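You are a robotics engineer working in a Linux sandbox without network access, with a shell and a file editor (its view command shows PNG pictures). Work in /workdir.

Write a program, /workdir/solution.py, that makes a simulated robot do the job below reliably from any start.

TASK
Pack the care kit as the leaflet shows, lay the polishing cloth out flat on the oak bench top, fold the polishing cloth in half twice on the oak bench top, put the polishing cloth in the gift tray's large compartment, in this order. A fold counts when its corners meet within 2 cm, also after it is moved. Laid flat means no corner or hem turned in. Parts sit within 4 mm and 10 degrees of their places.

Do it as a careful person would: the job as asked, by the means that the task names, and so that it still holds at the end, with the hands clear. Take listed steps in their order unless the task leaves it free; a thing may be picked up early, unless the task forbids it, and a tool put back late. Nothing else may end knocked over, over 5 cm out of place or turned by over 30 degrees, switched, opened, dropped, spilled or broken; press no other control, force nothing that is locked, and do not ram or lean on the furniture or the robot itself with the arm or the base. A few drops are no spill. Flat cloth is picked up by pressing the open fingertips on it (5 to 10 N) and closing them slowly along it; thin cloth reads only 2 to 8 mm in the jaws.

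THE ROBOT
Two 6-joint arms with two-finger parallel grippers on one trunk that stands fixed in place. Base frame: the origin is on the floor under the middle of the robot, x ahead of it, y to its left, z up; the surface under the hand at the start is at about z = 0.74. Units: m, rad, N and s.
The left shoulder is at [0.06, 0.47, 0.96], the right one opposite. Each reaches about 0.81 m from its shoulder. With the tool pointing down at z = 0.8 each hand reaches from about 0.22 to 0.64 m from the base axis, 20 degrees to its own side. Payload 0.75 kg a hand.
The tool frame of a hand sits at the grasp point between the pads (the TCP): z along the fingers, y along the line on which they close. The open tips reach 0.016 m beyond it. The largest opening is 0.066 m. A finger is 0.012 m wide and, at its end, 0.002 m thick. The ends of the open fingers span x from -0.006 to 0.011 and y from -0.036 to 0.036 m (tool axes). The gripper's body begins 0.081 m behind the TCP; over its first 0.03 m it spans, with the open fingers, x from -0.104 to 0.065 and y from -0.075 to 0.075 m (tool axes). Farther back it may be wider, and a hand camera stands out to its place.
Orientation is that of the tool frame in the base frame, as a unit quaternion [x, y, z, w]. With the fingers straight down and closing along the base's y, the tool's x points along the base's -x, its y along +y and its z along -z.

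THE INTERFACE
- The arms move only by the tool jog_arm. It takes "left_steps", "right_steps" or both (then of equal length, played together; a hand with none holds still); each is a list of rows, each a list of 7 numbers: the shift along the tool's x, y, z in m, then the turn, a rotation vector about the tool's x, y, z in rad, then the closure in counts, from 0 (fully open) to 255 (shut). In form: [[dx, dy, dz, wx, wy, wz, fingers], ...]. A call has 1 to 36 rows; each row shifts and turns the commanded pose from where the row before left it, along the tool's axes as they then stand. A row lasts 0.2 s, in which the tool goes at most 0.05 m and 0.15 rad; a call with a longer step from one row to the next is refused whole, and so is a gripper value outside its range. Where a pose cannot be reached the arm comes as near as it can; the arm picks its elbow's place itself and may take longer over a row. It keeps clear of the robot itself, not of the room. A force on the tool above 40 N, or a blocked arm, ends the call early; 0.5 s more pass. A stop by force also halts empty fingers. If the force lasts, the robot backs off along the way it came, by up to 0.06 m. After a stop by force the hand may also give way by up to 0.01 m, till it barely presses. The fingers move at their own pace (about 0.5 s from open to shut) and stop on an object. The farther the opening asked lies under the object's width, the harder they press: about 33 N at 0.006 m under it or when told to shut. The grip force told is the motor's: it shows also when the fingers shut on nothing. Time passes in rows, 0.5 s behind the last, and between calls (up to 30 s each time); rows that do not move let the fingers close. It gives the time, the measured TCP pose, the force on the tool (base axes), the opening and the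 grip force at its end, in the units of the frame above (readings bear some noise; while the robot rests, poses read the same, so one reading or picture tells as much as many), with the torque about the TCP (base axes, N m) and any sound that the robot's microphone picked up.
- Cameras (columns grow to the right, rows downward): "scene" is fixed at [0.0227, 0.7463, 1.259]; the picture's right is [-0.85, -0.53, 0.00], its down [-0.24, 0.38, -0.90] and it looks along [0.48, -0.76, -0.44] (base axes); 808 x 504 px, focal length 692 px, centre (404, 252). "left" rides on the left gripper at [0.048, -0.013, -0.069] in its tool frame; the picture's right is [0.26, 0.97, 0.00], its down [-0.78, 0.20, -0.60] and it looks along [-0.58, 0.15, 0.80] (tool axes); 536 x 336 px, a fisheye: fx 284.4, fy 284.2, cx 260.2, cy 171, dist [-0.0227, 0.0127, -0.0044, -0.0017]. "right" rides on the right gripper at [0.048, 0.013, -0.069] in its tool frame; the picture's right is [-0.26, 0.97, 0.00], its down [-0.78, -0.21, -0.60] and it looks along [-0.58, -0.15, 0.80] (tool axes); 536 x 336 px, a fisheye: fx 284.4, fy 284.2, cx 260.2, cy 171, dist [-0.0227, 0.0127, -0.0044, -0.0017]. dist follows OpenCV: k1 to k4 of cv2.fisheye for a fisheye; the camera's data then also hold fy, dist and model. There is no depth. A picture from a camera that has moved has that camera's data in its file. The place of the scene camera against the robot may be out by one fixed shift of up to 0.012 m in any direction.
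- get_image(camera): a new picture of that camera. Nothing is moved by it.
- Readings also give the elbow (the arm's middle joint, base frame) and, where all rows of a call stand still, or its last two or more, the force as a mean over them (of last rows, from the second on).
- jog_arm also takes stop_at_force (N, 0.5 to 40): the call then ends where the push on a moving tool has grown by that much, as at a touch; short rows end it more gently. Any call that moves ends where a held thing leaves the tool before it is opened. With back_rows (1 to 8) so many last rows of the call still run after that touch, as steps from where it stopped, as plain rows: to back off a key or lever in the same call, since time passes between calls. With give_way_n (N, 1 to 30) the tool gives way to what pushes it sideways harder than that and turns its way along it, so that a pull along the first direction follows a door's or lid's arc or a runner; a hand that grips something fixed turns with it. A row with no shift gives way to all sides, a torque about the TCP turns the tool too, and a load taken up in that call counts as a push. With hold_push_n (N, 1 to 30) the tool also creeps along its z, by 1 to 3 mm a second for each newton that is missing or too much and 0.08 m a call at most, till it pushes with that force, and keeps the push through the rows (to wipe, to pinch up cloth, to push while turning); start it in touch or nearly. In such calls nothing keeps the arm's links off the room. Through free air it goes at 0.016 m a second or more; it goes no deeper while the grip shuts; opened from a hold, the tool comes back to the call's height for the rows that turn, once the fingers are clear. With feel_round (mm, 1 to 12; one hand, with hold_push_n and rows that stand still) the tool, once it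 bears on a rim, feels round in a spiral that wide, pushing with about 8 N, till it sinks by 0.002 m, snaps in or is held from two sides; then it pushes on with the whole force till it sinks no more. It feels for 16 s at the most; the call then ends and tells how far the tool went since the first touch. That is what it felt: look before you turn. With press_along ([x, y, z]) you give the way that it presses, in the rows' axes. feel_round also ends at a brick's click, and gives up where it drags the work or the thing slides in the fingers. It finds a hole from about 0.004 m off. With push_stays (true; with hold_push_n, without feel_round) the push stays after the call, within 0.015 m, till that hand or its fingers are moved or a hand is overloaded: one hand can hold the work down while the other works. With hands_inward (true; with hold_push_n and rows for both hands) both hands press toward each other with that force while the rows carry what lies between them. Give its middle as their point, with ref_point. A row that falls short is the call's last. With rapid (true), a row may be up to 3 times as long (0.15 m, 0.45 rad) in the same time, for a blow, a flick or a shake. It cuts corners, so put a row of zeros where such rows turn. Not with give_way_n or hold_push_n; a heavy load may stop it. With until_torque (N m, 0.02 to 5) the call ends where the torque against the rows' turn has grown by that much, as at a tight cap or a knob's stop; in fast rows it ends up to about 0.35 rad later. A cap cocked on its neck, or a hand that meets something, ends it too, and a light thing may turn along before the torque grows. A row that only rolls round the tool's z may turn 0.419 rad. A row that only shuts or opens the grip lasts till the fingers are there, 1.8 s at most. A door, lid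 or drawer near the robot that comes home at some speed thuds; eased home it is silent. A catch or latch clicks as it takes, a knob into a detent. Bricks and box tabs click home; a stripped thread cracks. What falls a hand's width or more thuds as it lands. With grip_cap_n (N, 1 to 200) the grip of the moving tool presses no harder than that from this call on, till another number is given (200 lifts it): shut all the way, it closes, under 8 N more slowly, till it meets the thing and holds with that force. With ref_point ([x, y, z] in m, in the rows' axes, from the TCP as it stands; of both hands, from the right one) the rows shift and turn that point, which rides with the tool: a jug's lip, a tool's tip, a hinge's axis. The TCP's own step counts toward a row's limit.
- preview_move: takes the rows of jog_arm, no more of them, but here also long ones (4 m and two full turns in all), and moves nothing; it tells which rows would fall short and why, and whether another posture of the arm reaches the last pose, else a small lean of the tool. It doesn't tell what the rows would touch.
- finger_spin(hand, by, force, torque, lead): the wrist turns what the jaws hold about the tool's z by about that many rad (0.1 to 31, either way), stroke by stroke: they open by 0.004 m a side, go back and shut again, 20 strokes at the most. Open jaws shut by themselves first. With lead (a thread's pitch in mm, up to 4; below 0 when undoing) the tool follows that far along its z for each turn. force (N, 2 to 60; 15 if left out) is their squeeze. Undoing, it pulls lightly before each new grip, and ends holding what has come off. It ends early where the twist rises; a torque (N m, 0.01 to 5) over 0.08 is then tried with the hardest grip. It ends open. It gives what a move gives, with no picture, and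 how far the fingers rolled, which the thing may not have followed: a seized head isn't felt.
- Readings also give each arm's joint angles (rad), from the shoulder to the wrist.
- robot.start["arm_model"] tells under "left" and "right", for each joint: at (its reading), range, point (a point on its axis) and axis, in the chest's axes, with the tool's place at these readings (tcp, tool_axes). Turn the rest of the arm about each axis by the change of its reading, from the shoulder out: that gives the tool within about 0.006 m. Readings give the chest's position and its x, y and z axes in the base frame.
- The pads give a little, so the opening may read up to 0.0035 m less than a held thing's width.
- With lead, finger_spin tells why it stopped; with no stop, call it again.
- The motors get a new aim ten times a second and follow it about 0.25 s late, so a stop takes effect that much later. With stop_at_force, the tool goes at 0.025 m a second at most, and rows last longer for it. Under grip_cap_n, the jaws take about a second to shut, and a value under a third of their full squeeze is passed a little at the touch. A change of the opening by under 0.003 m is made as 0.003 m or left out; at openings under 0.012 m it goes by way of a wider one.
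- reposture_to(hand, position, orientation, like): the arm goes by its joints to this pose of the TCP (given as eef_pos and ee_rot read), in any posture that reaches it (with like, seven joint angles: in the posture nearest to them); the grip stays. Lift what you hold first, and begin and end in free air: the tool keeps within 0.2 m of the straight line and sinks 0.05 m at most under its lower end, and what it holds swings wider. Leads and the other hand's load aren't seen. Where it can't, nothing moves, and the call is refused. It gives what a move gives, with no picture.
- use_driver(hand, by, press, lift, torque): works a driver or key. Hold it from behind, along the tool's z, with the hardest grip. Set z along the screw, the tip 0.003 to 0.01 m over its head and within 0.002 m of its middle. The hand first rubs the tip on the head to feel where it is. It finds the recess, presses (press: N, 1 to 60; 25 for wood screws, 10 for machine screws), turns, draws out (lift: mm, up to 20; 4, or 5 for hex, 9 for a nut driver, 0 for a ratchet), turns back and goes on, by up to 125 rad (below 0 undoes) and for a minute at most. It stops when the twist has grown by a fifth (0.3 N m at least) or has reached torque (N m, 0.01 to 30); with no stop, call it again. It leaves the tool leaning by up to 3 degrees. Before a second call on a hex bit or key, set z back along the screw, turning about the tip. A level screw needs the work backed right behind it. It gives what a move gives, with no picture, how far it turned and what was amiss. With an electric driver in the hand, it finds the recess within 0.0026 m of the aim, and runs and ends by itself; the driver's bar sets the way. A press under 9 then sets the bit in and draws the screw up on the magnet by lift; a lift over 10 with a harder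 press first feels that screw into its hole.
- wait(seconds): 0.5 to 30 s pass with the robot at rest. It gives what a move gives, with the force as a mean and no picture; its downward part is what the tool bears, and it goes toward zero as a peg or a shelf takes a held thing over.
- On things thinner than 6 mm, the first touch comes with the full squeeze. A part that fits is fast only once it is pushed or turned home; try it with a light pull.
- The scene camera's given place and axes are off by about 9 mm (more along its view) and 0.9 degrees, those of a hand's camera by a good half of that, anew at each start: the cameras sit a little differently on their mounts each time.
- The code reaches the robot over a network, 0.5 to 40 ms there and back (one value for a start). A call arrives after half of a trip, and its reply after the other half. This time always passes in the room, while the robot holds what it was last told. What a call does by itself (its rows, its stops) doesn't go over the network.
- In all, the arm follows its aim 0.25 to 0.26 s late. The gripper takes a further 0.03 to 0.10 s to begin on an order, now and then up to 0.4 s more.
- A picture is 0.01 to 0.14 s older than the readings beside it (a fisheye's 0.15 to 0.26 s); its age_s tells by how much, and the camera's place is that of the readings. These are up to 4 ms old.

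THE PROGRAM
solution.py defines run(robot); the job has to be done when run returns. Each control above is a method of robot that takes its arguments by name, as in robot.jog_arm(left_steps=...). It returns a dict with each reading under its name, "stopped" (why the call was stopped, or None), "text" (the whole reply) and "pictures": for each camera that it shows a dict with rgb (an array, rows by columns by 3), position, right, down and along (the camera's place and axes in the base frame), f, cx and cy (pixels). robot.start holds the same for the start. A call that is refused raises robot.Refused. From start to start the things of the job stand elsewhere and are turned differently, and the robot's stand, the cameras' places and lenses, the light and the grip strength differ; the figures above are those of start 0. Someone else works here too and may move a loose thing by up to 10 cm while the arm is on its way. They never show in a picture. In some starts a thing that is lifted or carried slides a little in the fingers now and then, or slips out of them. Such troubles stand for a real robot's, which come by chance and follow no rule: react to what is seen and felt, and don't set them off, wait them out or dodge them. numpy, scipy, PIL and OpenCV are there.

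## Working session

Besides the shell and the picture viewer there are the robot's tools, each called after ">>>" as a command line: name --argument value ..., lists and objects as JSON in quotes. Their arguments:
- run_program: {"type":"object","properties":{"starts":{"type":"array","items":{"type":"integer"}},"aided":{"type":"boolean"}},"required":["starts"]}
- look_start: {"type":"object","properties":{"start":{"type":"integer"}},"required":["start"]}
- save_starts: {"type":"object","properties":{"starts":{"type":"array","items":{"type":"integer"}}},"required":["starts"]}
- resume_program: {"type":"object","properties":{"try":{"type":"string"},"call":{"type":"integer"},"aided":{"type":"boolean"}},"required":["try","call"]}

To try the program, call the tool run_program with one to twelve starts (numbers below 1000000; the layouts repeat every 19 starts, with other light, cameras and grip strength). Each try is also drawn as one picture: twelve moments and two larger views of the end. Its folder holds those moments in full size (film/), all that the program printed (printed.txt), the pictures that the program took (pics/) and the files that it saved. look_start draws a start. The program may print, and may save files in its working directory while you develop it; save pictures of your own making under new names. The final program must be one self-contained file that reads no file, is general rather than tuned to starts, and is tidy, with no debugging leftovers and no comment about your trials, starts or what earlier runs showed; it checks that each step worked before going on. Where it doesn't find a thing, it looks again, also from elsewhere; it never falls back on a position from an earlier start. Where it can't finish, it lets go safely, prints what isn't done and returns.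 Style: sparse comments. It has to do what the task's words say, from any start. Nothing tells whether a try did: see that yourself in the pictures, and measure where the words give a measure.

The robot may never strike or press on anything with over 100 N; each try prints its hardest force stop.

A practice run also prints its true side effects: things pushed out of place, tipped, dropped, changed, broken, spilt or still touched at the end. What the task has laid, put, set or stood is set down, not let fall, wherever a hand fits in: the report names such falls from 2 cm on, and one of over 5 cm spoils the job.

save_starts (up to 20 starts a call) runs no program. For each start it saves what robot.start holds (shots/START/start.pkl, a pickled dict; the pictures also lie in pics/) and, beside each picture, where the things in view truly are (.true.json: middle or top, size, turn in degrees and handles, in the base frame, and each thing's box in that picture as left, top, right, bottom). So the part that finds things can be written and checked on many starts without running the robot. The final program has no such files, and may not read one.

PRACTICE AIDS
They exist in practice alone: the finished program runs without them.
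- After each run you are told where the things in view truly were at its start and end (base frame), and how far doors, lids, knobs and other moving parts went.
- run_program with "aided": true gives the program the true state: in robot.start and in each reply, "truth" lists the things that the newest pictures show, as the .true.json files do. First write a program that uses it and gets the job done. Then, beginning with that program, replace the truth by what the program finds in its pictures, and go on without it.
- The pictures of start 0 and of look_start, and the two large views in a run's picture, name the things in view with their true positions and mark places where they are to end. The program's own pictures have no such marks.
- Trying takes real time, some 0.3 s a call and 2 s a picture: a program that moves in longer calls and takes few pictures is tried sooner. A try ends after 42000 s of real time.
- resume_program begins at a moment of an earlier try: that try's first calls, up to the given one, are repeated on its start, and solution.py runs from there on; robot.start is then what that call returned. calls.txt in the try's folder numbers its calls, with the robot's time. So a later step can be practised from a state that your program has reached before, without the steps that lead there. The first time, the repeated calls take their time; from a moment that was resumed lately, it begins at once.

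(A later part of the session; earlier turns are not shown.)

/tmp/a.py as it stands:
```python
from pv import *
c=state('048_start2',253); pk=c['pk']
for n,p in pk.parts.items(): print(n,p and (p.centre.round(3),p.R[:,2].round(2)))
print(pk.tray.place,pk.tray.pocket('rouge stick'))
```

```bash
cd /workdir; cat src/i_packer.py src/f_survey.py
```

```text
class Packer:
    """Stands the parts in their pockets: one hand carries them, the other one's camera helps to aim."""
    BACK = 0.05

    def __init__(self, rig, tray, bench, arm):
        self.rig, self.tray, self.bench, self.arm, self.watcher = rig, tray, bench, arm, rig.other(arm)
        self.parts, self.done, self.held, self.source = {}, set(), None, None

    def note(self, name, part):
        self.parts[name], self.rig.room[name] = part, [part.solid()] if part else []
        self.tray.contents = [part.solid() for part in self.parts.values() if part]
        self.done.discard(name)

    def screens(self, name):
        return [solid for other in ("tray", *SHAPES) if other != name for solid in self.rig.room.get(other, [])]

    def sightings(self, name, views):
        return Part.sightings(name, views, self.rig.room.get("leaflet", []))

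    def review(self, views):
        """Looks in new views for the parts that are missing or no longer where they were."""
        for name in SHAPES:
            if self.parts.get(name):
                part = self.parts[name].fitted(views, (6, 3), (0.003,) * 3 + (0.03,) * 3)
                share, count = part.support(views, self.screens(name))
                if share > 0.25 or count < 100 * len(views) ** 0.5:
                    continue
            found = (Part.find(name, views, near, self.screens(name)) for near in self.sightings(name, views))
            self.note(name, next(filter(None, found), None))

    def likely_places(self, name):
        for _ in range(2):
            if self.parts.get(name):
                yield self.parts[name].centre
        for ahead in (0.32, 0.38):
            for arm in self.rig.arms:
                self.rig.park(arm)
            views = sweep(self.rig, ahead)
            views += inspect(self.rig, self.arm, at(self.tray.place + (0, 0.17 * self.arm.outward, 0), BENCH_Z), 0.35,
                             ((-1.4, 0.6), (ahead, 0.5)))
            find_tray(self.rig, self.tray, self.watcher, views)
            self.review(views)
            yield from self.sightings(name, views)

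    def locate(self, name):
        """Finds a part anew in close pictures, if need be after a look over the whole bench."""
        for attempt, near in enumerate(self.likely_places(name)):
            ahead = bearing(near - self.arm.chain.shoulder) + 0.4 * math.sin(2 * attempt)
            views = inspect(self.rig, self.arm, near, 0.22, ((ahead + 1.2, 0.6), (ahead, 0.15), (ahead - 1.0, 0.65)))
            self.note(name, Part.find(name, views, near, self.screens(name), self.parts.get(name)))
            found = self.parts[name]
            self.review(views)
            if found:
                return found
        raise Trouble(f"the {name} is nowhere to be seen")

    def seats(self, name):
        """The poses in which a part sits in its pocket."""
        shape = SHAPES[name]
        turns = [rz(k * math.pi / 12) for k in range(24)] if shape.radius else [np.eye(3), rx(math.pi), ry(math.pi), rz(math.pi)]
        return [Part(name, self.tray.pocket(name) + shape.half[2] * UP, rz(self.tray.yaw) @ R) for R in turns]

    def nearest_seat(self, part):
        seat = max(self.seats(part.name), key=lambda s: np.trace(s.R.T @ part.R))
        return Part(part.name, seat.centre, swing(part.R[:, 2], UP) @ part.R) if part.shape.radius else seat

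    def packed(self, part):
        seat = self.nearest_seat(part)
        return norm((part.centre - seat.centre) * (1, 1, 0.8)) < 0.005 and norm(rotvec(seat.R.T @ part.R)) < 0.12

    def rests(self, part, upright):
        """Poses on a free part of the bench, in which a part can be set down to be taken better."""
        shape, shoulder = part.shape, self.arm.chain.shoulder
        places = [at(shoulder + reach * heading(a), BENCH_Z + 0.004) for reach in (0.38, 0.42) for a in np.arange(-0.6, 0.4, 0.1)]
        place = min(places, key=lambda p: norm(p - part.centre) - 10 * min(0.11, self.rig.gap(p[None], ("bench", part.name))))
        turns = [np.eye(3), rx(math.pi)][:1 if shape.radius else 2] if upright else [ry(-math.pi / 2) @ rz(a) for a in (0, math.pi)]
        return [Part(part.name, at(place, BENCH_Z + (shape.half[2] if upright else shape.radius or shape.half[0])),
                     rz(bearing(place - shoulder) + yaw) @ R) for R in turns for yaw in (np.arange(-3, 3, 0.3) if upright else (-0.8, 0, 0.8))]

    def strain(self, name, poses, opening, ample):
        """A cost for how awkward and tight some poses of the hand are; infinite if one cannot be taken."""
        joints = [self.arm.solve(*pose, 0.012) for pose in poses]
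        if any(q is None or q[4] < 0.2 or abs(q[3]) > 1.5 or np.abs(q - joints[0]).max() > 1 for q in joints):
            return math.inf
        room = min(self.rig.hand_gap(pose, opening, (name,), ("bench", "board")) for pose in poses)
        floor = self.rig.gap(poses[0][0] + finger_points(round(opening, 3)) @ poses[0][1].T, (name,))
        if room < 0.003 or floor < 0.001:
            return math.inf
        stretch = norm(self.arm.chain.links(joints[0])[0][3] - self.arm.chain.shoulder) / self.arm.chain.span
        return 200 * max(0.0, ample - room) + 0.1 * abs(joints[0][5]) + max(0.0, 0.6 - joints[0][4]) + 10 * max(0.0, stretch - 0.93)

    def grasps(self, part):
        """For each slant of the fingers against the part's axis, the best pose and opening to take it with."""
        shape, level = part.shape, bearing(part.R[2])
        frames = [[rz(level + k * math.pi / 12) for k in range(24)]] if shape.radius else [
            [rx(flip) @ rz(k * math.pi / 2)] for flip in (0, math.pi) for k in range(4)]
        top = shape.profile[shape.profile[:, 0] > shape.radius - 0.0003, 2].max() if shape.radius else shape.half[2]
        floor = part.surface()[:, 2].min() + 0.0025
        for group, slant in itertools.product(frames, np.arange(-2.7, 2.71, 0.15)):
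            holds = sorted((20 * abs(below - 0.007 - 0.01 * abs(slant)) + 60 * (0.011 - depth) + 60 * (0.018 - play), below, depth, play)
                           for below in (0.008, 0.015, 0.022, 0.03) for depth in (0.011, 0.007, 0.004) for play in (0.018, 0.011))
            options = [(math.inf,)]
            for frame in group:
                R = part.R @ frame @ downward(0, slant)
                if R[2, 2] > -0.45 or abs(R[2, 1]) > 0.33 or not shape.radius and abs(slant) > 1.6:
                    continue
                width = 2 * (shape.radius or abs(frame[:, 1] @ shape.half))
                for cost, below, depth, play in holds:
                    cost += abs(R[2, 1]) + 0.6 * abs(slant - 0.25)
                    p = part.centre + (top - below) * part.R @ frame[:, 2] - R @ (TIPS - depth * UP)
                    opening = min(OPEN, width + play)
                    if cost < options[-1][0] and p[2] + (finger_points(round(opening, 3)) @ R[2]).min() > floor:
                        cost += self.strain(part.name, [(p - s * self.BACK * R[:, 2], R) for s in (0, 0.4, 1)], opening, 0.011)
                        if cost < options[-1][0]:
                            held = Part(part.name, part.centre, part.R @ frame if shape.radius else part.R)
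                            options.append((cost, (p, R), opening, held.seen_from((p, R))))
            yield from options[1:][-1:]

    def placing(self, held, opening, goals):
        """The cost of the easiest of the goals for a part in the hand, and that goal."""
        def cost(goal):
            p, R = held.carrier(goal)
            return self.strain(held.name, [(p, R), (p + 0.04 * UP, R), (p - self.BACK * R[:, 2], R)], opening, 0.007)
        return min(((cost(goal), goal) for goal in goals), key=lambda option: option[0])

    def destinations(self, part):
        return self.seats(part.name), self.rests(part, True), self.rests(part, False)

    def plan(self, part):
        """The best grasp, and whether it leads straight to the pocket (0) or to a rest on the bench (1, 2)."""
        grasps = sorted(self.grasps(part), key=lambda grasp: grasp[0])
        for kind, goals in enumerate(self.destinations(part)):
            least, best = math.inf, None
            for cost, pose, opening, held in grasps:
                total = cost + self.placing(held, opening - 0.006, goals)[0] if cost < least else math.inf
                if total < least:
                    least, best = total, (pose, opening, held)
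            if best:
                return best, kind
        raise Trouble(f"there is no room to take the {part.name}")

    def take(self, part, pose, opening, held):
        rig, arm, (p, R) = self.rig, self.arm, pose
        rig.go(arm, arm.solve(p - self.BACK * R[:, 2], R), opening, still=1)
        view = rig.look(arm)
        seen = part.fitted([view], (12, 6, 3), (0.004, 0.004, 0, 0, 0, 0))
        if seen.support([view])[0] < 0.12 or norm(seen.centre - part.centre) > 0.008:
            raise Trouble(f"the {part.name} has moved")
        p = p + (seen.centre - part.centre) @ R[:, 1] * R[:, 1]
        rig.move({arm: [(p - 0.028 * R[:, 2], R)]}, 0.06, trust=1)
        rig.move({arm: [(p - 0.012 * R[:, 2], R)]}, 0.04)
        rig.move({arm: [(p, R)]}, 0.04, trust=0)
        held = held.carried_by((p, R)).seen_from(arm.pose())
        rig.grip([arm], max(0.0, opening - 0.026), 5)
        rig.grip([arm], 0.0)
        if not opening - 0.026 < arm.width < opening - 0.005:
            rig.grip([arm], opening, 3)
            raise Trouble(f"the fingers have missed the {part.name}")
        self.note(part.name, None)
        self.held, self.source, arm.load = held, held.carried_by(arm.pose()), held.surface()
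        rig.move({arm: [(p + 0.03 * UP, R)]}, 0.06)

    def watch(self):
        """Measures with both hands' cameras how the part sits in the hand; tells whether the tray is there."""
        pocket = self.tray.pocket(self.held.name)
        views = self.tray.follow([self.rig.look(arm) for arm in self.rig.arms])
        if not views or norm(self.tray.pocket(self.held.name) - pocket) > 0.012:
            return False
        part = self.held.carried_by(self.arm.pose()).fitted(views, (14, 10, 5, 3))
        if part.support(views)[0] < 0.35:
            part = Part.find(part.name, views, part.centre, known=part) or part
        if part.support(views)[0] > 0.15:
            self.held = part.seen_from(self.arm.pose())
        self.rig.room["tray"] = self.tray.solids()
        return True

    def bring(self, attempt):
        """Holds the part over its pocket, with the other hand's camera beside it."""
        rig, arm = self.rig, self.arm
        cost, seat = self.placing(self.held, arm.width + 0.012, self.seats(self.held.name))
        p, R = self.held.carrier(seat)
        if cost < math.inf:
            rig.go(arm, arm.solve(p + 0.04 * UP, R), speed=0.15)
        elif norm(self.offset()[:2]) > 0.01:
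            raise Trouble(f"the {seat.name}'s pocket is out of reach")
        posts = self.posts(at(seat.centre, Tray.TOP + 0.02))
        for q in posts[attempt % 4:] + posts:
            with contextlib.suppress(Trouble):
                return rig.go(self.watcher, q, OPEN, alone=False, still=1)

    def posts(self, target):
        """Joint angles from which the watcher has a free view of a target, the best first."""
        (p, R), side, options = self.arm.pose(), self.arm.outward, []
        things = np.vstack([p + HAND_BODY @ R.T] + [part.surface() for part in self.parts.values() if part]) - target
        own = self.arm.camera(self.arm.q)[0] - target
        for distance, aside, slant in itertools.product((0.21, 0.28), (-0.1, 0.2, 0.5, 0.8, 1.1), (0.6, 0.8)):
            q = viewpoint(self.rig, self.watcher, target, distance, aside * side, slant, aside * side, (-0.33, -0.12 * side, 0.94))
            if q is not None:
                sight = unit(self.watcher.camera(q)[0] - target)
                clear = np.linalg.norm(np.cross(things[things @ sight > 0], sight), axis=1).min(initial=0.035)
                options.append((2 * distance + abs(angle(sight, UP) - 0.75) - 30 * clear - math.sin(angle(sight, own)), q))
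        return [q for _, q in sorted(options, key=lambda option: option[0])]

    def foot(self):
        """The lower end of the held part, in tool axes."""
        axis = self.held.R[:, 2]
        return self.held.centre - axis * self.held.shape.half[2] * np.sign(self.arm.pose()[1][2] @ axis)

    def offset(self):
        """Where the held part's lower end is, from the middle of its pocket's mouth."""
        p, R = self.arm.pose()
        return p + R @ self.foot() - at(self.tray.pocket(self.held.name), Tray.TOP)

    def aimed(self, offset):
        """The tool's pose that holds the part upright at such an offset."""
        p, R = self.held.carrier(self.nearest_seat(self.held.carried_by(self.arm.pose())))
        return p + offset + (Tray.TOP - Tray.FLOOR) * UP, R

    def enters(self, aside):
        """Lines the part up a little aside of its pocket's middle and tries whether it goes in."""
        for _ in range(3):
            self.rig.home_in(self.arm, self.aimed(aside + 0.005 * UP), self.foot())
            self.watch()
            miss = norm((self.offset() - aside)[:2])
            if not 0.0015 < miss < 0.01:
                break
        if miss < 0.003:
            self.lower(-0.005, 0.02)
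        if self.offset()[2] < -0.001:
            self.lower(-0.009, 0.02)
            self.watch()
        return self.offset()[2] < -0.004 and norm(self.offset()[:2]) < 0.006

    def lower(self, height, speed):
        """Moves the part straight up or down to a height over its pocket's mouth."""
        p, R = self.arm.aim()
        self.rig.move({self.arm: [(at(p, Tray.TOP + height - R[2] @ self.foot()), R)]}, speed, trust=0, still=1)

    def insert(self):
        for attempt in range(7):
            self.bring(attempt)
            if not self.watch():
                find_tray(self.rig, self.tray, self.watcher)
            elif self.enters(0.001 * (attempt > 1) * heading(2.5 * attempt)):
                self.lower(Tray.FLOOR - Tray.TOP, 0.03)
                return self.release()
            self.lower(0.018, 0.05)
        raise Trouble(f"the {self.held.name} does not go into its pocket")

    def set_down(self):
        arm, held = self.arm, self.held
        for goals in (*self.destinations(held.carried_by(arm.pose()))[1:], [self.source]):
            cost, goal = self.placing(held, arm.width + 0.012, goals)
            if cost < math.inf:
                p, R = held.carrier(goal)
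                self.rig.go(arm, arm.solve(p + 0.03 * UP, R), speed=0.15, trust=1)
                self.rig.move({arm: [(p - 0.002 * UP, R)]}, 0.03, trust=0)
                return self.release()
        raise Trouble(f"the {held.name} cannot be set down")

    def release(self):
        rig, arm = self.rig, self.arm
        if self.held and arm.width > 0.01:
            self.note(self.held.name, self.held.carried_by(arm.pose()))
        if arm.opening < max(0.001, arm.width - 0.003):
            rig.grip([arm], min(OPEN, arm.width + 0.012), 3)
        self.held, arm.load, (p, R) = None, np.zeros((0, 3)), arm.aim()
        rig.move({arm: [(p - self.BACK * R[:, 2], R)]}, 0.06, still=1)

    def confirm(self, names, views):
        """Checks in new views that parts sit in their pockets."""
        views = self.tray.follow(views) or views
        for name in names:
            self.note(name, self.nearest_seat(self.parts[name]).fitted(views))
            if self.packed(self.parts[name]) and self.parts[name].support(views, self.screens(name))[0] > 0.3:
                self.done.add(name)

    def free_hand(self):
        """After a mishap, sets down what the hand still holds and backs it away."""
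        if self.held and self.arm.width > 0.01:
            self.set_down()
        elif self.held or self.rig.arm_gap(self.arm, self.arm.q) < 0.01:
            self.release()

    def advance(self, name):
        """Takes a part one step toward its pocket."""
        with contextlib.suppress(Trouble):
            self.rig.park(self.watcher)
        self.free_hand()
        part = self.locate(name)
        if self.packed(part):
            return self.done.add(name)
        grasp, detour = self.plan(part)
        self.take(part, *grasp)
        if detour:
            return self.set_down()
        self.insert()
        self.confirm([name], [self.rig.look(arm) for arm in self.rig.arms])

    def pack(self):
        """Packs what is not yet packed, until a look at the whole kit finds nothing amiss."""
        for _ in range(4):
            for name, _ in itertools.product(SHAPES, range(3)):
                if name not in self.done:
                    with contextlib.suppress(Trouble):
                        self.advance(name)
            self.free_hand()
            self.rig.park(self.watcher)
            row, ways = self.tray.world([Tray.POCKET_X, 0, Tray.TOP]), [(self.tray.yaw + aside, 0.6) for aside in (0.5, -0.5)]
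            self.confirm(sorted(self.done), inspect(self.rig, self.arm, row, 0.24, ways))
            if len(self.done) == len(SHAPES):
                return
        raise Trouble("not in its pocket: " + ", ".join(name for name in SHAPES if name not in self.done))


def is_cloth(c):
    r, g, b = c[..., 0], c[..., 1], c[..., 2]
    return (b > 1.16 * g + 2) & (r > 1.08 * g) & (b > 0.97 * r) & (b < 1.7 * r)


def is_pale(c):
    return (c.min(-1) > 70) & (c.min(-1) > 0.68 * c.max(-1)) & (c[..., 0] > 0.97 * c[..., 2])


def viewpoint(rig, arm, target, distance, toward, slant, yaw=None, ray=(-0.35, 0.0, 0.94)):
    """Joint angles from which the hand's camera looks at a target, slanted toward a bearing, or nearly so."""
    options = []
    for relax in (0, 0.15, 0.3, 0.45, 0.6, 0.9):
        sight = heading(toward) * math.sin(slant) - UP * math.cos(slant)
        sight = sight + relax * unit(at(target - arm.chain.shoulder, 0))
        for turn in np.arange(-3, 3.1, 0.25):
            R = swing(downward(turn) @ ray, sight) @ downward(turn)
            q = arm.solve(arm.facing(target, distance, R, ray), R, 0.005)
            if q is not None and abs(q[3]) < 1.4 and q[4] > 0.25:
                options.append((8 * relax + (np.abs(q - arm.goal).max() if yaw is None else 2 * abs(wrap(turn - yaw))), q))
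    options.sort(key=lambda option: option[0])
    return next((q for _, q in options if rig.arm_gap(arm, q, OPEN) > 0.025 and rig.apart(arm, q) > 0.025), None)


def inspect(rig, arm, target, distance, ways):
    """Pictures of a target from those of the given bearings and slants that the arm can manage."""
    views = []
    for toward, slant in ways:
        with contextlib.suppress(Trouble):
            rig.go(arm, viewpoint(rig, arm, target, distance, toward, slant), OPEN, alone=False, still=1)
            views.append(rig.look(arm))
    return views


def sweep(rig, ahead):
    """Pictures of the whole bench from high up."""
    views = []
    for aside, leans in ((0.2, (-0.12, 0.25, 0.6)), (0.46, (0.6, 0.25, -0.12))):
        for lean in leans:
            tracks = {}
            for arm in rig.arms:
                R = downward(0, lean)
                tracks[arm] = [arm.solve(np.array([ahead, aside * arm.outward, 1.27]) + arm.chain.hand * R[:, 2], R)]
            rig.follow(tracks, opening=OPEN, still=1)
            views += [rig.look(arm) for arm in rig.arms]
    return views


def find_tray(rig, tray, arm, views=()):
    """Brings the tray's place up to date, from the given views or else from new ones."""
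    for distance in (0.0, 0.3, 0.42):
        if distance:
            views = inspect(rig, arm, at(tray.place, Tray.TOP), distance, ((-1.2 * arm.outward, 0.5), (-0.3 * arm.outward, 0.4)))
        if views and tray.follow(views):
            rig.room["tray"] = tray.solids()
            return
    raise Trouble("the gift tray is nowhere to be seen")


def survey(rig):
    """Finds the tray and calibrates the arms on it; gives the tray and all the pictures taken."""
    views, tray = [], None
    for ahead in (0.32, 0.38):
        views += sweep(rig, ahead)
        fingers = {arm: match_fingers(arm, [v for v in views if v.arm is arm]) for arm in rig.arms}
        for view in views:
            view.update()
        tray = Tray.find(views)
        if tray:
            break
    else:
        raise Trouble("the gift tray was not found")
    rig.room["unseen"] = [Solid(at(tray.place, BENCH_Z), np.eye(3), (1, 1, 0.09))]
    close = []
    for arm in rig.arms:
        s = arm.outward
        for distance, toward, slant, yaw in ((0.36, 0, 0.35, 0), (0.25, 0, 0.5, -0.3), (0.26, -1.2, 0.6, -1.2),
                                             (0.33, -1.2, 0.2, -1.7), (0.26, 0.5, 0.45, 0.6)):
            rig.go(arm, viewpoint(rig, arm, at(tray.place, Tray.TOP), distance, toward * s, slant, yaw * s), still=1)
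            close.append(rig.look(arm))
        rig.park(arm)
    calibrate(tray, close, fingers, (25, 12))
    fits = calibrate(tray, close + views, fingers, (6, 3))
    if np.median(fits[:len(close)]) < 0.6:
        raise Trouble("the gift tray's edges were not found")
    del rig.room["unseen"]
    rig.room["tray"] = tray.solids()
    return tray, close + views
```

```bash
cd /workdir/dev; cat a.py x_cloth.py x_pack.py tracer.py smoke.py sum.sh pk.sh
```

```text
from stub import *
import os
class O(Outline):
    def __init__(s,c,half,yaw=0):
        s.z=.742; s.blur=np.zeros(s.PLAN.shape,np.float32); s.trace(s.PLAN.fill(rectangle(c,yaw,np.array(half)))); s.hidden=[]
    def refresh(s,v): return True
    def slide(s,v,way,d,far): return lambda p:p-way*(s.extreme(way)[0]-.128-max(bench.front+.062,.29))
SL=.17
for k in (5,14):
    rig,tray,bench,basket=make(k); packed(rig,tray); rig.look=lambda a=None:None
    f=Folder(rig,tray,bench,basket,-1); f.basket=Basket(f.spot(.47,.45),0.); rig.room['basket']=f.basket.solids()
    flat=lambda yaw=0,a=0,b=0:O(f.home+np.array([a+.12*yaw,b,0]),(.137,.137),yaw); strip=lambda yaw=0,a=0,b=0:O(f.spot(.475-f.origin[0]+a,.146+b),(.137,.069),yaw)
    f.see=lambda *a:(rig.park(f.helper),O(f.spot(.14,.23),(.07,.07)))[1]
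    T={'pat':lambda:f.pat(O(at(tray.world([-.03,0,0]),0),(.066,.072)))}; f.shift=lambda o,*a:o
    for v in ((0,0,0),(.09,0,0),(-.09,0,0),(0,.011,0),(0,-.011,0),(0,0,.011),(0,0,-.011)):
        T['f1%s'%(v,)]=lambda v=v:f.first_fold(flat(*v)); T['f2%s'%(v,)]=lambda v=v:f.second_fold(strip(v[0]*.8,*v[1:]))
    T['stow']=lambda:f.stow(O(f.spot(.12,.13),(.07,.07)))
    def heap(d,by,a=.05,b=.06):
        o=O(f.home,(.1,.1)); p=f.spot(a,b); u=rz(by)@f.out; v=rz(by)@f.AHEAD
        o.trace(o.PLAN.fill([q[:2] for q in (p,p+d/2*u+.015*v,p+d*u,p+d*u+.1*v,p+d/2*u+.24*v,p+.1*v-.01*u)]))
        c=[min(o.corners,key=lambda c:norm(c.place-q)) for q in (p,p+d*u)]; f.tow=lambda *a:None; w=f.take_pair(o,*c); f.lay(w)
    for v in itertools.product((.085,.11,.16),(-.2,.25,.69),(.02,.1)): T['pair%s'%(v,)]=lambda v=v:heap(*v)
    for i in range(4):
        for a,b in ((0,0),(.07,.03),(0,.24)): T['sm%s'%((i,a,b),)]=lambda i=i,o=flat(0,a,b):f.smooth(f.main,o.square()[i],unit(o.square()[i]-o.centre))
    for name,fn in T.items():
        if len(sys.argv)>1 and not re.match(sys.argv[1],name): continue
        try:
            rig.park(f.helper); rig.park(f.main); fn(); r=report(rig,.005)
            if r.get('apart',-9)>-7: del r['apart']
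            if r: print(k,name,r)
        except Trouble as e:
            import traceback; print(k,name,e,getattr(Arm,'why',''),[(x.name,x.lineno) for x in traceback.extract_tb(e.__traceback__)][2:]); Arm.why=''; report(rig)
            for a in rig.arms: put(a,(a.chain.shoulder+[.27,-.05*a.outward,.07],downward(0)))
import sys; sys.path[:0]=['/workdir/dev']
from tracer import *
import glob
trace(Folder,'see see_basket draw_out take_middle trail lay turn tow open_out spread recover take_hem take_midline first_fold take_end second_fold take_fold stow smooth pat',saving=('see',))
_see=Folder.see
def see(s,*a,**k):
    if G.rec.clock>LIMIT and G.rec.tag in ('spread','open_out'): raise SystemError('time')
    return _see(s,*a,**k)
Folder.see=see; LIMIT=480
def C(): return np.array(truth('polishing cloth')['own_corners'])+G.off
_pinch=Folder.pinch
def pinch(s,arm,*a):
    r=_pinch(s,arm,*a); s.rig.look(arm); c=C()-arm.tips(); log('pinch',arm.side,r,'%.1f'%(arm.width*1000),mm(min(c,key=norm))); return r
Folder.pinch=pinch
_grip=Rig.grip
def grip(s,arms,*a,**k):
    if G.rec.tag in ('first_fold','second_fold'): s.look(s.right); log('release',*[mm(x.tips()-[0,0,.74]) for x in arms],cloth())
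    _grip(s,arms,*a,**k)
Rig.grip=grip
_play=Rig.play
def play(s,rows,*a,**k):
    if G.rec.tag=='second_fold' and len(rows)==2 and len(rows[s.left])==2: s.look(s.right); log('release',*[mm(x.tips()-[0,0,.74]) for x in rows],cloth())
    _play(s,rows,*a,**k)
Rig.play=play
def at_state(robot,run):
    d='%s_start%d'%(run,start_no()); t=robot.start['clock']
    N=[int(re.search(r'state(\d+)',p).group(1)) for p in glob.glob('/workdir/runs/%s/state*.pkl'%d)]
    T=[(int(l.split()[0]),float(l.split()[1])) for l in open('/workdir/runs/%s/calls.txt'%d) if l[0].isdigit()]
    return resume(robot,d,min((abs(c-t),n) for n,c in T if n in N)[1])
def pairs(t='F1'):
    c=C(); b=min(([c[0]-c[1],c[3]-c[2]],[c[0]-c[3],c[1]-c[2]]),key=lambda r:max(map(norm,r))); log(t,mm(b)); return max(map(norm,b))
def f2(t='F2'):
    c=C(); c=c[np.argsort(c[:,2])]; d=max(norm((a-b)[:2]) for a in c for b in c); log(t,mm(c[1:]-c[0]),mm(d),mm(max(norm(a-b) for a in c for b in c))); return d
def setup(robot):
    rig=Rig(begin(robot)); tray,bench,basket=cached(rig)
    rig.room['parts']=[Solid(tray.pocket(n)+UP*h/2,np.eye(3),(0,0,h/2),rad) for n,rad,h in zip(Tray.POCKETS,(.01,.022,.015,.025,.01),(.064,.048,.076,.046,.064))]
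    f=Folder(rig,tray,bench,basket,-1); G.ctx=dict(f=f,home=basket,quiet=('basket','walls')); f.last_seen=basket.place
    return f
def variant():
    n=int(open('/workdir/tmp/n').read()); open('/workdir/tmp/n','w').write(str(n+1)); return eval(open('/workdir/tmp/v').read())[n]
#MAIN
@guarded
def run(robot):
    f=setup(robot)
    for _ in range(4):
        try:
            f.first_fold(f.spread())
            o=f.see(.25)
            if pairs()>.04: return
            f.second_fold(o)
            o=f.see(.2); f2()
            f.stow(o); o=f.see(.2,.748); f2('IN'); f.pat(o); f.see(.2,.748); f2('IN'); return
        except Trouble as e: log('TROUBLE',e); f.recover()
import sys; sys.path[:0]=['/workdir/dev']
from tracer import *
def pst():
    n=G.ctx.get('name'); t=truth(n)
    return '' if not t else 'T%s t%d'%(mm(np.array(t['centre'])+G.off-[0,0,.74]),t['tilt'])
Part.brief=lambda p:'%s t%.1f'%(mm(p.centre-[0,0,.74]),math.degrees(angle(p.R[:,2],UP)))
_adv=Packer.advance
def adv(s,n):
    G.ctx['name']=n; G.ctx['count']=G.ctx.get('count',0)+1
    if G.ctx['count']>G.ctx.get('cap',12): raise RuntimeError('cap')
    return _adv(s,n)
Packer.advance=adv
_w=Packer.watch
def watch(s):
    h0=s.held; t0=s.tray.place.copy(); r=_w(s); p=s.held.carried_by(s.arm.pose()); foot=p.centre-p.R[:,2]*p.shape.half[2]*np.sign(p.R[2,2]); se=s.nearest_seat(p)
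    log('  miss',((foot-s.tray.pocket(p.name))*1000).round(1),'rot',np.degrees(rotvec(p.R@se.R.T)).round(1),'dheld',((s.held.centre-h0.centre)*1000).round(1),'%.1f'%math.degrees(angle(s.held.R[:,2],h0.R[:,2])),'dtray',((s.tray.place-t0)*1000).round(1)); return r
Packer.watch=watch
_play=Rig.play
def play(s,rows,*a,**k):
    _play(s,rows,*a,**k)
    if 'feel_round' in k: log('  FEEL',G.rec.last['text'].split('chest axes')[-1][55:300].replace('\n',' '))
    if G.rec.clock>520: raise RuntimeError('time')
    if G.rec.tag in('insert','enters') and s.left in rows:
        pk=G.ctx['pk']; p=pk.held.carried_by(s.left.pose()); log('    at',((p.centre-p.R[:,2]*p.shape.half[2]*np.sign(p.R[2,2])-pk.tray.pocket(p.name))*1000).round(1),s.left.force.round(),G.rec.tag)
Rig.play=play
_pl=Packer.plan
def plan(s,p):
    g,k=_pl(s,p); log('  plan kind',k,'lean %.0f'%math.degrees(angle(g[0][1][:,2],-UP)),'slant %.0f'%math.degrees(angle(g[2].R[:,2],-UP)),'held',mm(g[2].centre)); return g,k
Packer.plan=plan
trace(Packer,'advance locate take enters insert set_down release confirm find_tray',saving=('advance',),state=pst)
def setup(robot):
    rig=Rig(begin(robot)); tray,views=survey(rig); bench=Bench(views,tray); rig.room.update(bench.solids)
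    if truth('gift tray'): G.off=at(tray.place[:2]-truth('gift tray')['centre'][:2],0)
    pk=Packer(rig,tray,bench,rig.left); G.ctx=dict(f=pk,pk=pk,quiet=('board',))
    return rig,tray,bench,views,pk
@guarded
def run(robot):
    rig,tray,bench,views,pk=setup(robot)
    pk.pack(views)
"""dev harness: traces kit methods into log.txt, saves states for resuming"""
import sys,os,re,time,pickle,functools,traceback,io; sys.path[:0]=['/workdir/dev']
import kit
from kit import *
from rec import Rec
np.set_printoptions(precision=4,suppress=True,linewidth=200)
class G: rec=None; depth=0; T={}; off=np.zeros(3); f=None; ctx={}; base=0
def mm(v): return np.round(np.asarray(v)*1000).astype(int).tolist()
def log(*a): print('%4d %4d'%(G.rec.n,G.rec.clock),' '*G.depth,*a,file=G.f,flush=True)
def truth(n):
    for t in G.rec.truth or []: G.T[t['name']]=t
    return G.T.get(n)
def cloth():
    c=truth('polishing cloth')
    return '' if not c else '%s %.2f'%(str(mm(np.array(c['own_corners'])+G.off-[0,0,.74])).replace(' ',''),c['lies_open'])
def start_no(): return int(re.search(r'start(\d+)',os.getcwd()).group(1))
class P(pickle.Pickler):
    def persistent_id(s,o):
        if isinstance(o,Rec): return 'rec'
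        if isinstance(o,View): return 'view'
kit.Lens.__getstate__=lambda s:{k:v for k,v in s.__dict__.items() if k!='grid'}
def _set(s,d): s.__dict__.update(d); s.grid=s.rays(np.dstack(np.meshgrid(np.arange(s.shape[1]),np.arange(s.shape[0]))))
kit.Lens.__setstate__=_set
class U(pickle.Unpickler):
    def persistent_load(s,k): return G.rec if k=='rec' else None
def save():
    with open('state%d.pkl'%G.rec.n,'wb') as f: P(f).dump((G.ctx,G.off,G.T))
def restore(d,n):
    G.ctx,G.off,G.T=U(open('/workdir/runs/%s/state%d.pkl'%(d,n),'rb')).load(); G.rec.n=n; return G.ctx
def begin(robot):
    G.rec=Rec(robot); G.f=open('log.txt','w'); return G.rec
def brief(r):
    if isinstance(r,Outline): return 'share %.2f'%r.share+(' c%s short %d '%(mm(r.centre[:2]),r.shortfall()[0]*1000) if r.share>.04 else '')
    if isinstance(r,Basket): return '%s %.0f'%(mm(r.place[:2]),math.degrees(r.yaw))
    if isinstance(r,np.ndarray): return str(mm(r)) if r.size<4 else ''
    if isinstance(r,Arm): return r.side
    if isinstance(r,(bool,np.bool_,str)): return str(r)
    if isinstance(r,float): return '%.3f'%r
    if hasattr(r,'brief'): return r.brief()
    return ''
def trace(cls,names,saving=(),state=cloth):
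    for n in names.split():
        def w(fn,n=n):
            @functools.wraps(fn)
            def g(s,*a,**k):
                if n in saving: save()
                n0=G.rec.n; G.depth+=1; tag=G.rec.tag; G.rec.tag=n
                try: r=fn(s,*a,**k)
                except Exception as e:
                    G.depth-=1; G.rec.tag=tag; log('%s@%d'%(n,n0),'RAISED',repr(e)[:110]); raise
                G.depth-=1; G.rec.tag=tag; log('%s@%d'%(n,n0),brief(a[0]) if a and isinstance(a[0],(Arm,str)) else '',brief(r),'w%.1f/%.1f'%tuple(x.width*1000 for x in s.rig.arms),state()); return r
            return g
        setattr(cls,n,w(getattr(cls,n)))
_follow=Rig.follow
def follow(s,tracks,*a,**k):
    for arm,t in tracks.items():
        t=[arm.goal]+list(t)
        if len(t)==2: t=list(np.linspace(t[0],t[1],6))
        t=t[::max(1,len(t)//12)]+t[-1:]
        pts=np.vstack([p+np.vstack([finger_points(round(arm.width,3)),HAND_BODY])@R.T for p,R in map(arm.pose,t)])
        for n,so in s.room.items():
            if n not in('bench','unseen') and so and n not in G.ctx.get('quiet',()):
                g=min(x.gaps(pts).min() for x in so)
                if g<.003: log('  near',arm.side,n,round(g*1000))
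    T={a:[a.goal]+list(tracks.get(a,[a.goal]*len(next(iter(tracks.values()))))) for a in s.arms}
    g=min(s.apart(s.left,a,b) for a,b in list(zip(T[s.left],T[s.right]))[::3])
    if g<0: log('  arms apart',round(g*1000))
    try: return _follow(s,tracks,*a,**k)
    except Stopped as e: log('  stopped',str(e)[:100]); raise
Rig.follow=follow
def guarded(fn):
    def run(robot):
        try: fn(robot)
        except Exception as ex:
            log('EXC',repr(ex),[(f.name,f.lineno) for f in traceback.extract_tb(ex.__traceback__) if f.name!='g'][1:])
    return run
def cached(rig):
    """calibration and bench of starts 0-18 from the stored survey"""
    E,pl,T=pickle.load(open('/workdir/tmp/cal%d.pkl'%start_no(),'rb')); bench,basket=pickle.load(open('/workdir/tmp/bench%d.pkl'%start_no(),'rb'))
    for a in rig.arms: a.errors=E[a.side]
    tray=Tray(pl); G.off=at(pl[:2]-T['gift tray']['centre'][:2],0); G.T=T
    rig.room.update(bench.solids,tray=tray.solids(),basket=basket.solids())
    return tray,bench,basket
def resume(robot,d,n,call=None):
    begin(robot); c=restore(d,n); rig=c['f'].rig
    if call:
        G.rec.n=call
        for a in rig.arms: a.read(robot.start); a.rest(); a.opening=0 if a.width<.02 else a.width
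    return c
def pic(*cs):
    for c in cs or ['scene']: G.rec.get_image(camera=c)
    log('pic',*[mm(a.tips()-[0,0,.74]) for a in G.ctx['f'].rig.arms],cloth())
def stepwise(rig,*cs):
    mv=rig.move
    def move(paths,*a,**k):
        for i in range(len(next(iter(paths.values())))):
            mv({x:p[i:i+1] for x,p in paths.items()},*a,**k); pic(*cs)
    rig.move=move
"""smoke.py run : plays solution.py against the recorded replies of a run (by kind of call, in order)"""
import sys,os,shutil; sys.path[:0]=['/workdir/dev']
from rec import load
L=load('/workdir/runs/'+sys.argv[1]); d='/workdir/tmp/smoke_'+sys.argv[1].split('_')[1]; shutil.rmtree(d,ignore_errors=True); os.makedirs(d); os.chdir(d)
N=int(sys.argv[2]) if len(sys.argv)>2 else 10**6
class R:
    start=L[0][3]; i=0
    class Refused(Exception): pass
    def __getattr__(s,name):
        def call(**kw):
            for j in range(s.i+1,min(N,len(L))):
                if L[j][1]==name and L[j][2].get('camera')==kw.get('camera'): s.i=j; return L[j][3]
            raise SystemError('end of record')
        return call
g={}; exec(compile(open('/workdir/solution.py').read(),'solution.py','exec'),g); g['Arm'].astray=lambda s:False; g['run'](R())
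if os.path.exists('log.txt'): os.system("grep -v see@ log.txt | tail -4 | cut -c1-170")
for d in /workdir/runs/$1; do echo -n "${d##*start}: "; grep -E " (draw_out|trail|lay|turn|tow|spread|recover|smooth)@| (F1|F2|IN|TROUBLE|EXC|near|CHECK) " $d/log.txt | sed 's/, /,/g' | awk '/RAISED/{sub(/@.*/,"",$3); printf "!%s ",$3; next} /spread@/{printf "FLAT%s(%s,t%s) ",substr($NF,2),$1,$2; next} /@/{sub(/@.*/,"",$3); printf "%s%s ",($3=="turn"?"u":$3=="tow"?"w":$3),substr($NF,3); next} {$2=""; printf "{%s} ",substr($0,1,75)}'; echo; done
for d in /workdir/runs/$1; do echo -n "${d##*start}: "; grep -E "RAISED|near|stopp|apart|find_tray|^ *[0-9]+ +[0-9]+  advance|enters.*False|set_down|EXC" $d/log.txt | sed -e 's/^ *[0-9]* *\([0-9]*\) *advance@\([0-9]*\) \([a-z][a-z][a-z]\).*/\3@\2(\1)/' -e 's/^ *[0-9]* *[0-9]* *//' -e 's/ w[0-9.]*\/.*//' -e 's/RAISED/!/; s/Trouble//' | grep -v "^insert.*!\|^EXC.*cap\|^EXC.*time" | cut -c1-${2:-60} | head -22 | tr '\n' ';' | tr -s ' '; echo; done
```

```bash
cd /workdir; cat src/k_outline.py; sed -n 1,110p src/e_tray.py; cat dev/rec.py dev/mk.py
```

```text
class Corner:
    """A point of the cloth's outline that may be one of its own corners."""

    def __init__(self, outline, index):
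        def along(a, b):
            return outline.points[(index + np.arange(a, b, np.sign(b))) % len(outline.points)]

        def blur(a, b):
            return sample(outline.blur, outline.PLAN.cells(along(a, b))).mean()
        self.index, self.place, self.spoke = index, outline.points[index], outline.points[index] - outline.centre
        self.legs = [unit(along(12 * s, 22 * s).mean(0) - along(2 * s, 9 * s).mean(0)) for s in (1, -1)]
        self.angle, self.blur = angle(*self.legs), blur(-5, 5) + 0.23 * max(blur(3, 25), blur(-3, -25))

    def chance(self, tail):
        """Own corners tend to be square, to lie flat, to stand far out and to trail behind."""
        odds = math.exp(1.25 * unit(self.spoke) @ tail + 16 * norm(self.spoke) - 2.5 * abs(self.angle - 1.5) - 300 * self.blur - 0.3)
        return odds / (1 + odds)


class Outline:
    """The cloth as seen from above. Where the views disagree on its edge (`blur`), it is off the bench."""
    SIDE = 0.28
    PLAN = Plan((0.1, -0.8), (1.0, 0.8), 0.002)

    def __init__(self, views, z=BENCH_Z + 0.002):
        self.z = z
        cloth, ground, seen = np.any([self.classify(view) for view in views], 0)
        self.blur = cv2.distanceTransform(morph(cloth, cv2.MORPH_CLOSE, 2).astype(np.uint8), cv2.DIST_L2, 3) * self.PLAN.cell
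        self.trace(cloth & ~ground)
        self.hidden = self.PLAN.xy[morph(self.mask, cv2.MORPH_DILATE, 2) & ~seen]

    def classify(self, view):
        colours, seen = self.PLAN.lay(view, self.z)
        seen &= np.linalg.norm(self.PLAN.xy - view.c[:2], axis=-1) < 1.6 * (view.c[2] - self.z)
        return seen & is_cloth(colours), seen & (is_wood(colours) | is_tray(colours)), seen

    def trace(self, mask):
        mask = largest(morph(morph(mask, cv2.MORPH_CLOSE, 2), cv2.MORPH_OPEN, 1))
        self.mask = ndimage.binary_fill_holes(mask)
        self.share, self.corners = self.mask.sum() * (self.PLAN.cell / self.SIDE) ** 2, []
        if self.share < 0.04:
            return
        self.centre = at(self.PLAN.xy[self.mask].mean(0), 0)
        ring = cv2.findContours(self.mask.astype(np.uint8), cv2.RETR_EXTERNAL, cv2.CHAIN_APPROX_NONE)[0][0][:, 0]
        ring = ndimage.gaussian_filter1d(self.PLAN.places(ring), 0.8, axis=0, mode="wrap")
        run = np.r_[0, np.cumsum(np.linalg.norm(np.diff(ring, axis=0), axis=1))]
        marks = np.arange(0, run[-1], self.PLAN.cell)
        self.points = np.column_stack([np.interp(marks, run, ring[:, 0]), np.interp(marks, run, ring[:, 1]), 0 * marks])
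        before, after = unit(self.points - np.roll(self.points, 12, 0)), unit(np.roll(self.points, -12, 0) - self.points)
        bend = np.arctan2(np.cross(before, after)[:, 2], (before * after).sum(1))
        bend *= np.sign(bend.sum())
        peaks = (bend > 0.65) & (bend == ndimage.maximum_filter1d(bend, 25, mode="wrap"))
        self.corners = [Corner(self, i) for i in np.flatnonzero(peaks)]

    def refresh(self, view):
        """Takes a close picture's word for what it shows; tells whether the cloth is still where it was."""
        cloth, ground, _ = self.classify(view)
        changed = (cloth & ~self.mask) | (ground & self.mask)
        self.trace(cloth | (self.mask & ~ground))
        return self.share >= 0.04 and not morph(changed, cv2.MORPH_OPEN, 9).any()

    def extreme(self, direction):
        return self.points[np.argmax(self.points @ direction)]

    def inside(self, margin):
        """Places on the cloth that keep a margin from its edge, or as much of one as there is."""
        depth = cv2.distanceTransform(self.mask.astype(np.uint8), cv2.DIST_L2, 5) * self.PLAN.cell
        places = self.PLAN.xy[depth >= min(margin, 0.7 * depth.max())]
        return np.column_stack([places, np.zeros(len(places))])

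    def covers(self, place):
        return sample(self.mask.astype(np.float32), self.PLAN.cells(place)) > 0.5

    def overlap(self, thing):
        return self.mask[self.PLAN.fill(thing.footprint())].mean()

    def hem(self, place, outward):
        """Where the cloth ends on the line through a place."""
        line = at(place, 0) + np.arange(-0.08, 0.08, 0.001)[:, None] * outward
        inside = self.covers(line)
        if not inside.any():
            raise Trouble("the cloth's hem is not where it was")
        return line[inside][-1]

    def corner(self, a, b):
        """Where the edges that face two directions meet."""
        tip = self.extreme(a + b)
        return self.hem(tip - 0.025 * b, a) @ a * a + self.hem(tip - 0.025 * a, b) @ b * b

    def beside(self, corner, offset):
        """The place at an offset from a corner that may have slid a little since it was seen."""
        alike = [c for c in self.corners if norm(c.place - corner.place) < 0.03 and abs(c.angle - corner.angle) < 0.5]
        return min(alike, key=lambda c: norm(c.place - corner.place), default=corner).place + offset

    def is_hem(self, a, b):
        """Whether one whole hem runs straight between two corners."""
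        across, (i, j) = np.cross(UP, unit(b.place - a.place)), sorted((a.index, b.index))
        off = np.abs((self.points - a.place) @ across)
        bulge = min(off[i:j].max(), np.r_[off[j:], off[:i]].max())
        return bulge < 0.025 and 0.19 < norm(b.place - a.place) < 0.295 and min(a.angle, b.angle) > 0.75

    def straight_edge(self, corners):
        """A place well along the longest straight edge that leaves one of the corners, and the way inward there."""
        def run(index, sense):
            line = self.points[(index + sense * np.arange(3, 76)) % len(self.points)]
            count = max(n for n in range(1, len(line)) if np.abs(np.cross(line[:n] - line[0], unit(line[n] - line[0]))).max() < 0.004)
            return line[:count + 1]
        line = max((run(k, sense) for k in [c.index for c in corners] or [0] for sense in (1, -1)), key=len)
        inward = np.cross(UP, unit(line[-1] - line[0]))
        return line[-len(line) // 8], inward * np.sign(inward @ (self.centre - line[-1]))

    def yaw(self):
        return wrap(4 * math.radians(cv2.minAreaRect((self.points[:, :2] * 1000).astype(np.float32))[2])) / 4

    def square(self):
        """The corners that the cloth would have if it lay quite flat."""
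        middle, _, degrees = cv2.minAreaRect((self.points[:, :2] * 1000).astype(np.float32))
        return np.array([at(corner, 0) for corner in rectangle(np.array(middle) / 1000, math.radians(degrees), self.SIDE / 2)])

    def misses(self, places):
        outside = cv2.distanceTransform((~self.mask).astype(np.uint8), cv2.DIST_L2, 5) * self.PLAN.cell
        return sample(outside, self.PLAN.cells(places))

    def shortfall(self):
        """How far the cloth falls short of a full square at worst, and toward which side."""
        rim = np.linspace(self.square(), np.roll(self.square(), 1, 0), 12, endpoint=False).reshape(-1, 3)
        misses = self.misses(rim)
        return misses.max(), unit(rim[np.argmax(misses)] - self.centre)

    def curled(self):
        """Those corners of the full square at which the cloth falls short or stands up."""
        def blur(corner):
            return sample(self.blur, self.PLAN.cells(self.points[np.argsort(np.linalg.norm(self.points - corner, axis=1))[:20]])).max()
        return [corner for corner in self.square() if self.misses(corner) > 0.0145 or blur(corner) > 0.005]

    def flat(self):
        square = sum(c.angle < 1.95 for c in self.corners) == len(self.corners) == 4
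        return square and self.share > 0.915 and self.shortfall()[0] < 0.02

    def folded(self, times, slack=0.0):
        """Whether the cloth has the size that one or two even folds give it."""
        sides = np.sort(cv2.minAreaRect((self.points[:, :2] * 1000).astype(np.float32))[1]) / 1000
        usual = (0.145, 0.283) if times == 1 else (0.146, 0.155)
        return np.abs(sides - usual).max() < 0.008 + 0.002 * times + slack and abs(self.share - 0.5 ** times) < 0.027 + 4 * slack

    def slide(self, views, outward, depth, farthest):
        """Finds how the cloth's end toward `outward` has slid inward; gives the map from old places to new."""
        end = self.points @ outward > self.extreme(outward) @ outward - depth
        normal = np.cross(UP, unit(np.roll(self.points, -3, 0) - np.roll(self.points, 3, 0)))[end][::2]
        points = self.points[end][::2]
        normal *= np.sign(((points - self.centre) * normal).sum())
        cloth, ground, _ = np.any([self.classify(view) for view in views], 0)
        field, middle = cv2.GaussianBlur(np.where(ground, -1, cloth).astype(np.float32), (0, 0), 2), points.mean(0)

        def fit(turn, shifts):
            inner, outer = (sample(field, self.PLAN.cells((points + s * normal - middle) @ rz(turn).T + middle + shifts[:, None]))
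                            for s in (-0.003, 0.005))
            scores = (np.minimum(inner, -outer).clip(0) + inner.clip(None, 0)).sum(1)
            return scores.max(), turn, shifts[np.argmax(scores)]
        turn, shift = 0.0, -farthest / 2 * outward
        for along, aside, sway, step in ((farthest / 2, 0.06, 0.4, 0.004), (0.005, 0.005, 0.035, 0.001)):
            shifts = np.array([shift + a * outward + b * np.cross(UP, outward)
                               for a in np.arange(-along, along, step) for b in np.arange(-aside, aside, step)])
            score, turn, shift = max(fit(turn + t, shifts) for t in np.arange(-sway, sway, 7 * step))
        if score < 6:
            raise Trouble("the cloth's far hem is out of sight")
        return lambda p: rz(turn) @ (p - middle) + middle + shift


class Tray:
    """The gift tray; its x axis runs from the large compartment to the foam with the pockets."""
    HALF = np.array([0.127, 0.11])
    TOP, FLOOR = BENCH_Z + 0.026, BENCH_Z + 0.0055
    FOAM_X, POCKET_X, PLAY = 0.0543, 0.089, 0.0015
    POCKETS = {"rouge stick": (0.0905, 0.01), "silver dip jar": (0.0445, 0.022), "gem wash bottle": (-0.0065, 0.015),
               "buffing block": (-0.05, None), "polish stick": (-0.0895, 0.01)}

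    def __init__(self, place):
        self.place, self.contents = np.array(place, float), []
        rims = [(np.array([self.FOAM_X, y, self.TOP]), heading(0)) for y in np.arange(-0.09, 0.091, 0.008)]
        for y, radius in self.POCKETS.values():
            middle = np.array([self.POCKET_X, y, self.TOP])
            if radius:
                rims += [(middle + heading(a) * (radius + self.PLAY), heading(a))
                         for a in np.arange(0, 2 * math.pi, 0.004 / radius)]
            else:
                rims += [(middle + p, n) for p, n in self.sides(np.array([0.025, 0.011]) + self.PLAY, 0.004)]
        self.rims = np.array(rims).transpose(1, 0, 2)
        self.outline = np.array(self.sides(self.HALF, 0.008)).transpose(1, 0, 2)

    @staticmethod
    def sides(half, step):
        return [(heading(k * math.pi / 2) * half[k % 2] + heading((k + 1) * math.pi / 2) * s, heading(k * math.pi / 2))
                for k in range(4) for s in np.arange(step - half[1 - k % 2], half[1 - k % 2] - step / 2, step)]

    @property
    def yaw(self):
        return self.place[2]

    def world(self, points, place=None):
        place = self.place if place is None else place
        return np.asarray(points) @ rz(place[2]).T + at(place, 0)

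    def local(self, points):
        return (np.asarray(points) - at(self.place, 0)) @ rz(self.yaw)

    def pocket(self, name):
        return self.world([self.POCKET_X, self.POCKETS[name][0], self.FLOOR])

    def footprint(self, margin=0.0):
        return rectangle(self.place, self.yaw, self.HALF + margin)

    def compartment_gap(self, points):
        """How far within the large compartment's walls the outermost of some points lies."""
        x, y, _ = np.atleast_2d(self.local(points)).T
        return min((x + self.HALF[0]).min(), (self.FOAM_X - x).min(), (self.HALF[1] - np.abs(y)).min())

    def solids(self):
        foam = Solid(self.world([(self.FOAM_X + self.HALF[0]) / 2, 0, BENCH_Z]), rz(self.yaw),
                     ((self.HALF[0] - self.FOAM_X) / 2, self.HALF[1], self.TOP - BENCH_Z))
        floor = Solid(at(self.place, BENCH_Z), rz(self.yaw), (*self.HALF, 0.005))
        return [foam, floor] + walls(self.place, self.yaw, self.HALF, self.TOP - BENCH_Z, 0.005)

    @classmethod
    def find(cls, views):
        """A rough place from the colours of the compartment, the foam and the bench round them."""
        plan = Plan((0.05, -0.65), (0.95, 0.8), 0.005)
        blue, other, wood, seen = (np.zeros(plan.shape, np.float32) for _ in range(4))
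        for view in views:
            colours, free = plan.lay(view, cls.TOP - 0.005)
            blue += free & is_tray(colours)
            wood += free & is_wood(colours)
            other += free & ~is_tray(colours) & ~is_wood(colours) & (colours.max(-1) < 110)
            seen += free
        blue, other, wood = (m / np.maximum(seen, 1) for m in (blue, other, wood))
        patch, best = Plan((-0.2, -0.2), (0.201, 0.201), plan.cell), (0.0, None)
        for yaw in np.arange(-math.pi, math.pi, math.pi / 36):
            whole = patch.fill(rectangle((0, 0), yaw, cls.HALF))
            foam = whole & (patch.xy @ heading(yaw)[:2] > cls.FOAM_X)
            ring = patch.fill(rectangle((0, 0), yaw, cls.HALF + 0.02)) & ~whole
            score = sum(cv2.filter2D(image, -1, kernel.astype(np.float32), borderType=cv2.BORDER_CONSTANT)
                        for image, kernel in ((blue - wood, whole & ~foam), (other - wood, foam), (wood - blue, ring)))
            k = np.unravel_index(np.argmax(score), score.shape)
            if score[k] / whole.sum() > best[0]:
                best = score[k] / whole.sum(), (*plan.xy[k], yaw)
        return cls(best[1]) if best[0] > 0.45 else None

    def tolerance(self, view):
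        """How many pixels the foam may appear off its place."""
        return round(np.clip(1.5 / norm(view.c - self.pocket("gem wash bottle")), 6, 12))

    def match(self, view, reach):
        """Model points with the pixels and normals of the edges found for them."""
        turn = rz(self.yaw).T
        points, out = self.outline
        wall_seen = ((self.local(view.c) - points) * out).sum(1) > 0
        points = points + UP * np.where(wall_seen, BENCH_Z, self.TOP)[:, None]
        uv, n = view.normals(self.world(points), np.cross(UP, out) @ turn, out @ turn)
        good, uv = view.find_edges(uv, n, reach, lambda c: c[..., 0], lambda a, b, rise: (
            (rise > 18) & (a[..., 2] > 0.9 * a[..., 0]) & (a[..., 0] < 110) & is_wood(b)))
        found = [(points[good], (uv - 0.35 * n)[good], n[good])]
        if reach <= self.tolerance(view) + 2:
            points, out = self.rims
            uv, n = view.normals(self.world(points), np.cross(UP, out) @ turn, out @ turn)
            deep = np.abs(((uv - view.pixels(self.world(points) - 0.02 * UP)) * n).sum(1)) > 5
            good, uv = view.find_edges(uv, n, reach, lambda c: c[..., 0], lambda a, b, rise: (
                (rise > 5) & (a[..., 0] < 0.78 * b[..., 0]) & (b.max(-1) < 125) & (np.ptp(b, axis=-1) < 18)
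                & ((a[..., 1] < 0.8 * b[..., 1]) | (a[..., 2] > 1.04 * a[..., 1]))))
            good &= deep & view.sees(self.world(points), self.contents)
            found.append((points[good], (uv + 0.2 * n)[good], n[good]))
        return tuple(np.concatenate(column) for column in zip(*found))

    def motion(self, views, reach, spread):
        matches = [(self.world(points), uv, n) for view in views for points, uv, n in [self.match(view, reach)]]
        return fit_motion(views, matches, at(self.place, self.TOP), spread, reach / 5)

    def follow(self, views):
import glob,pickle,time,cv2,numpy as np
class Rec:
    """dev proxy: logs every call"""
    def __init__(s,robot):
        s.r=robot; s.start=robot.start; s.Refused=robot.Refused; s.n=0; s.clock=0; s.tag=''
        s.f=open('log.pkl','wb'); s.dump('start',{},robot.start); s.truth=robot.start.get('truth'); s.t0=time.time()
    def dump(s,name,kw,r):
        r=dict(r); r['pictures']={c:{**p,'rgb':cv2.imencode('.png',np.asarray(p['rgb']),[cv2.IMWRITE_PNG_COMPRESSION,1])[1]} for c,p in r.get('pictures',{}).items()}
        if s.f.tell()>35e6: s.f=open('log_%05d.pkl'%s.n,'wb')
        pickle.dump((s.n,name,kw,r,s.tag),s.f); s.f.flush()
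    def __getattr__(s,name):
        fn=getattr(s.r,name)
        def call(**kw):
            s.n+=1
            r=fn(**kw)
            if r.get('truth'): s.truth=r['truth']
            if 'clock' in r: s.clock=r['clock']; s.last=r
            s.dump(name,kw,r); return r
        return call
def load(d):
    out=[]
    for p in [d+'/log.pkl']+sorted(glob.glob(d+'/log_*.pkl')):
      with open(p,'rb') as f:
        while True:
            try: x=pickle.load(f)
            except Exception: break
            for p in x[3]['pictures'].values(): p['rgb']=cv2.imdecode(p['rgb'],1)
            out.append(x)
    return out
"""mk.py file : solution.py = head of x_cloth.py + file"""
import sys
open('/workdir/solution.py','w').write(open('/workdir/dev/x_cloth.py').read().split('#MAIN')[0]+open(sys.argv[1]).read())
```

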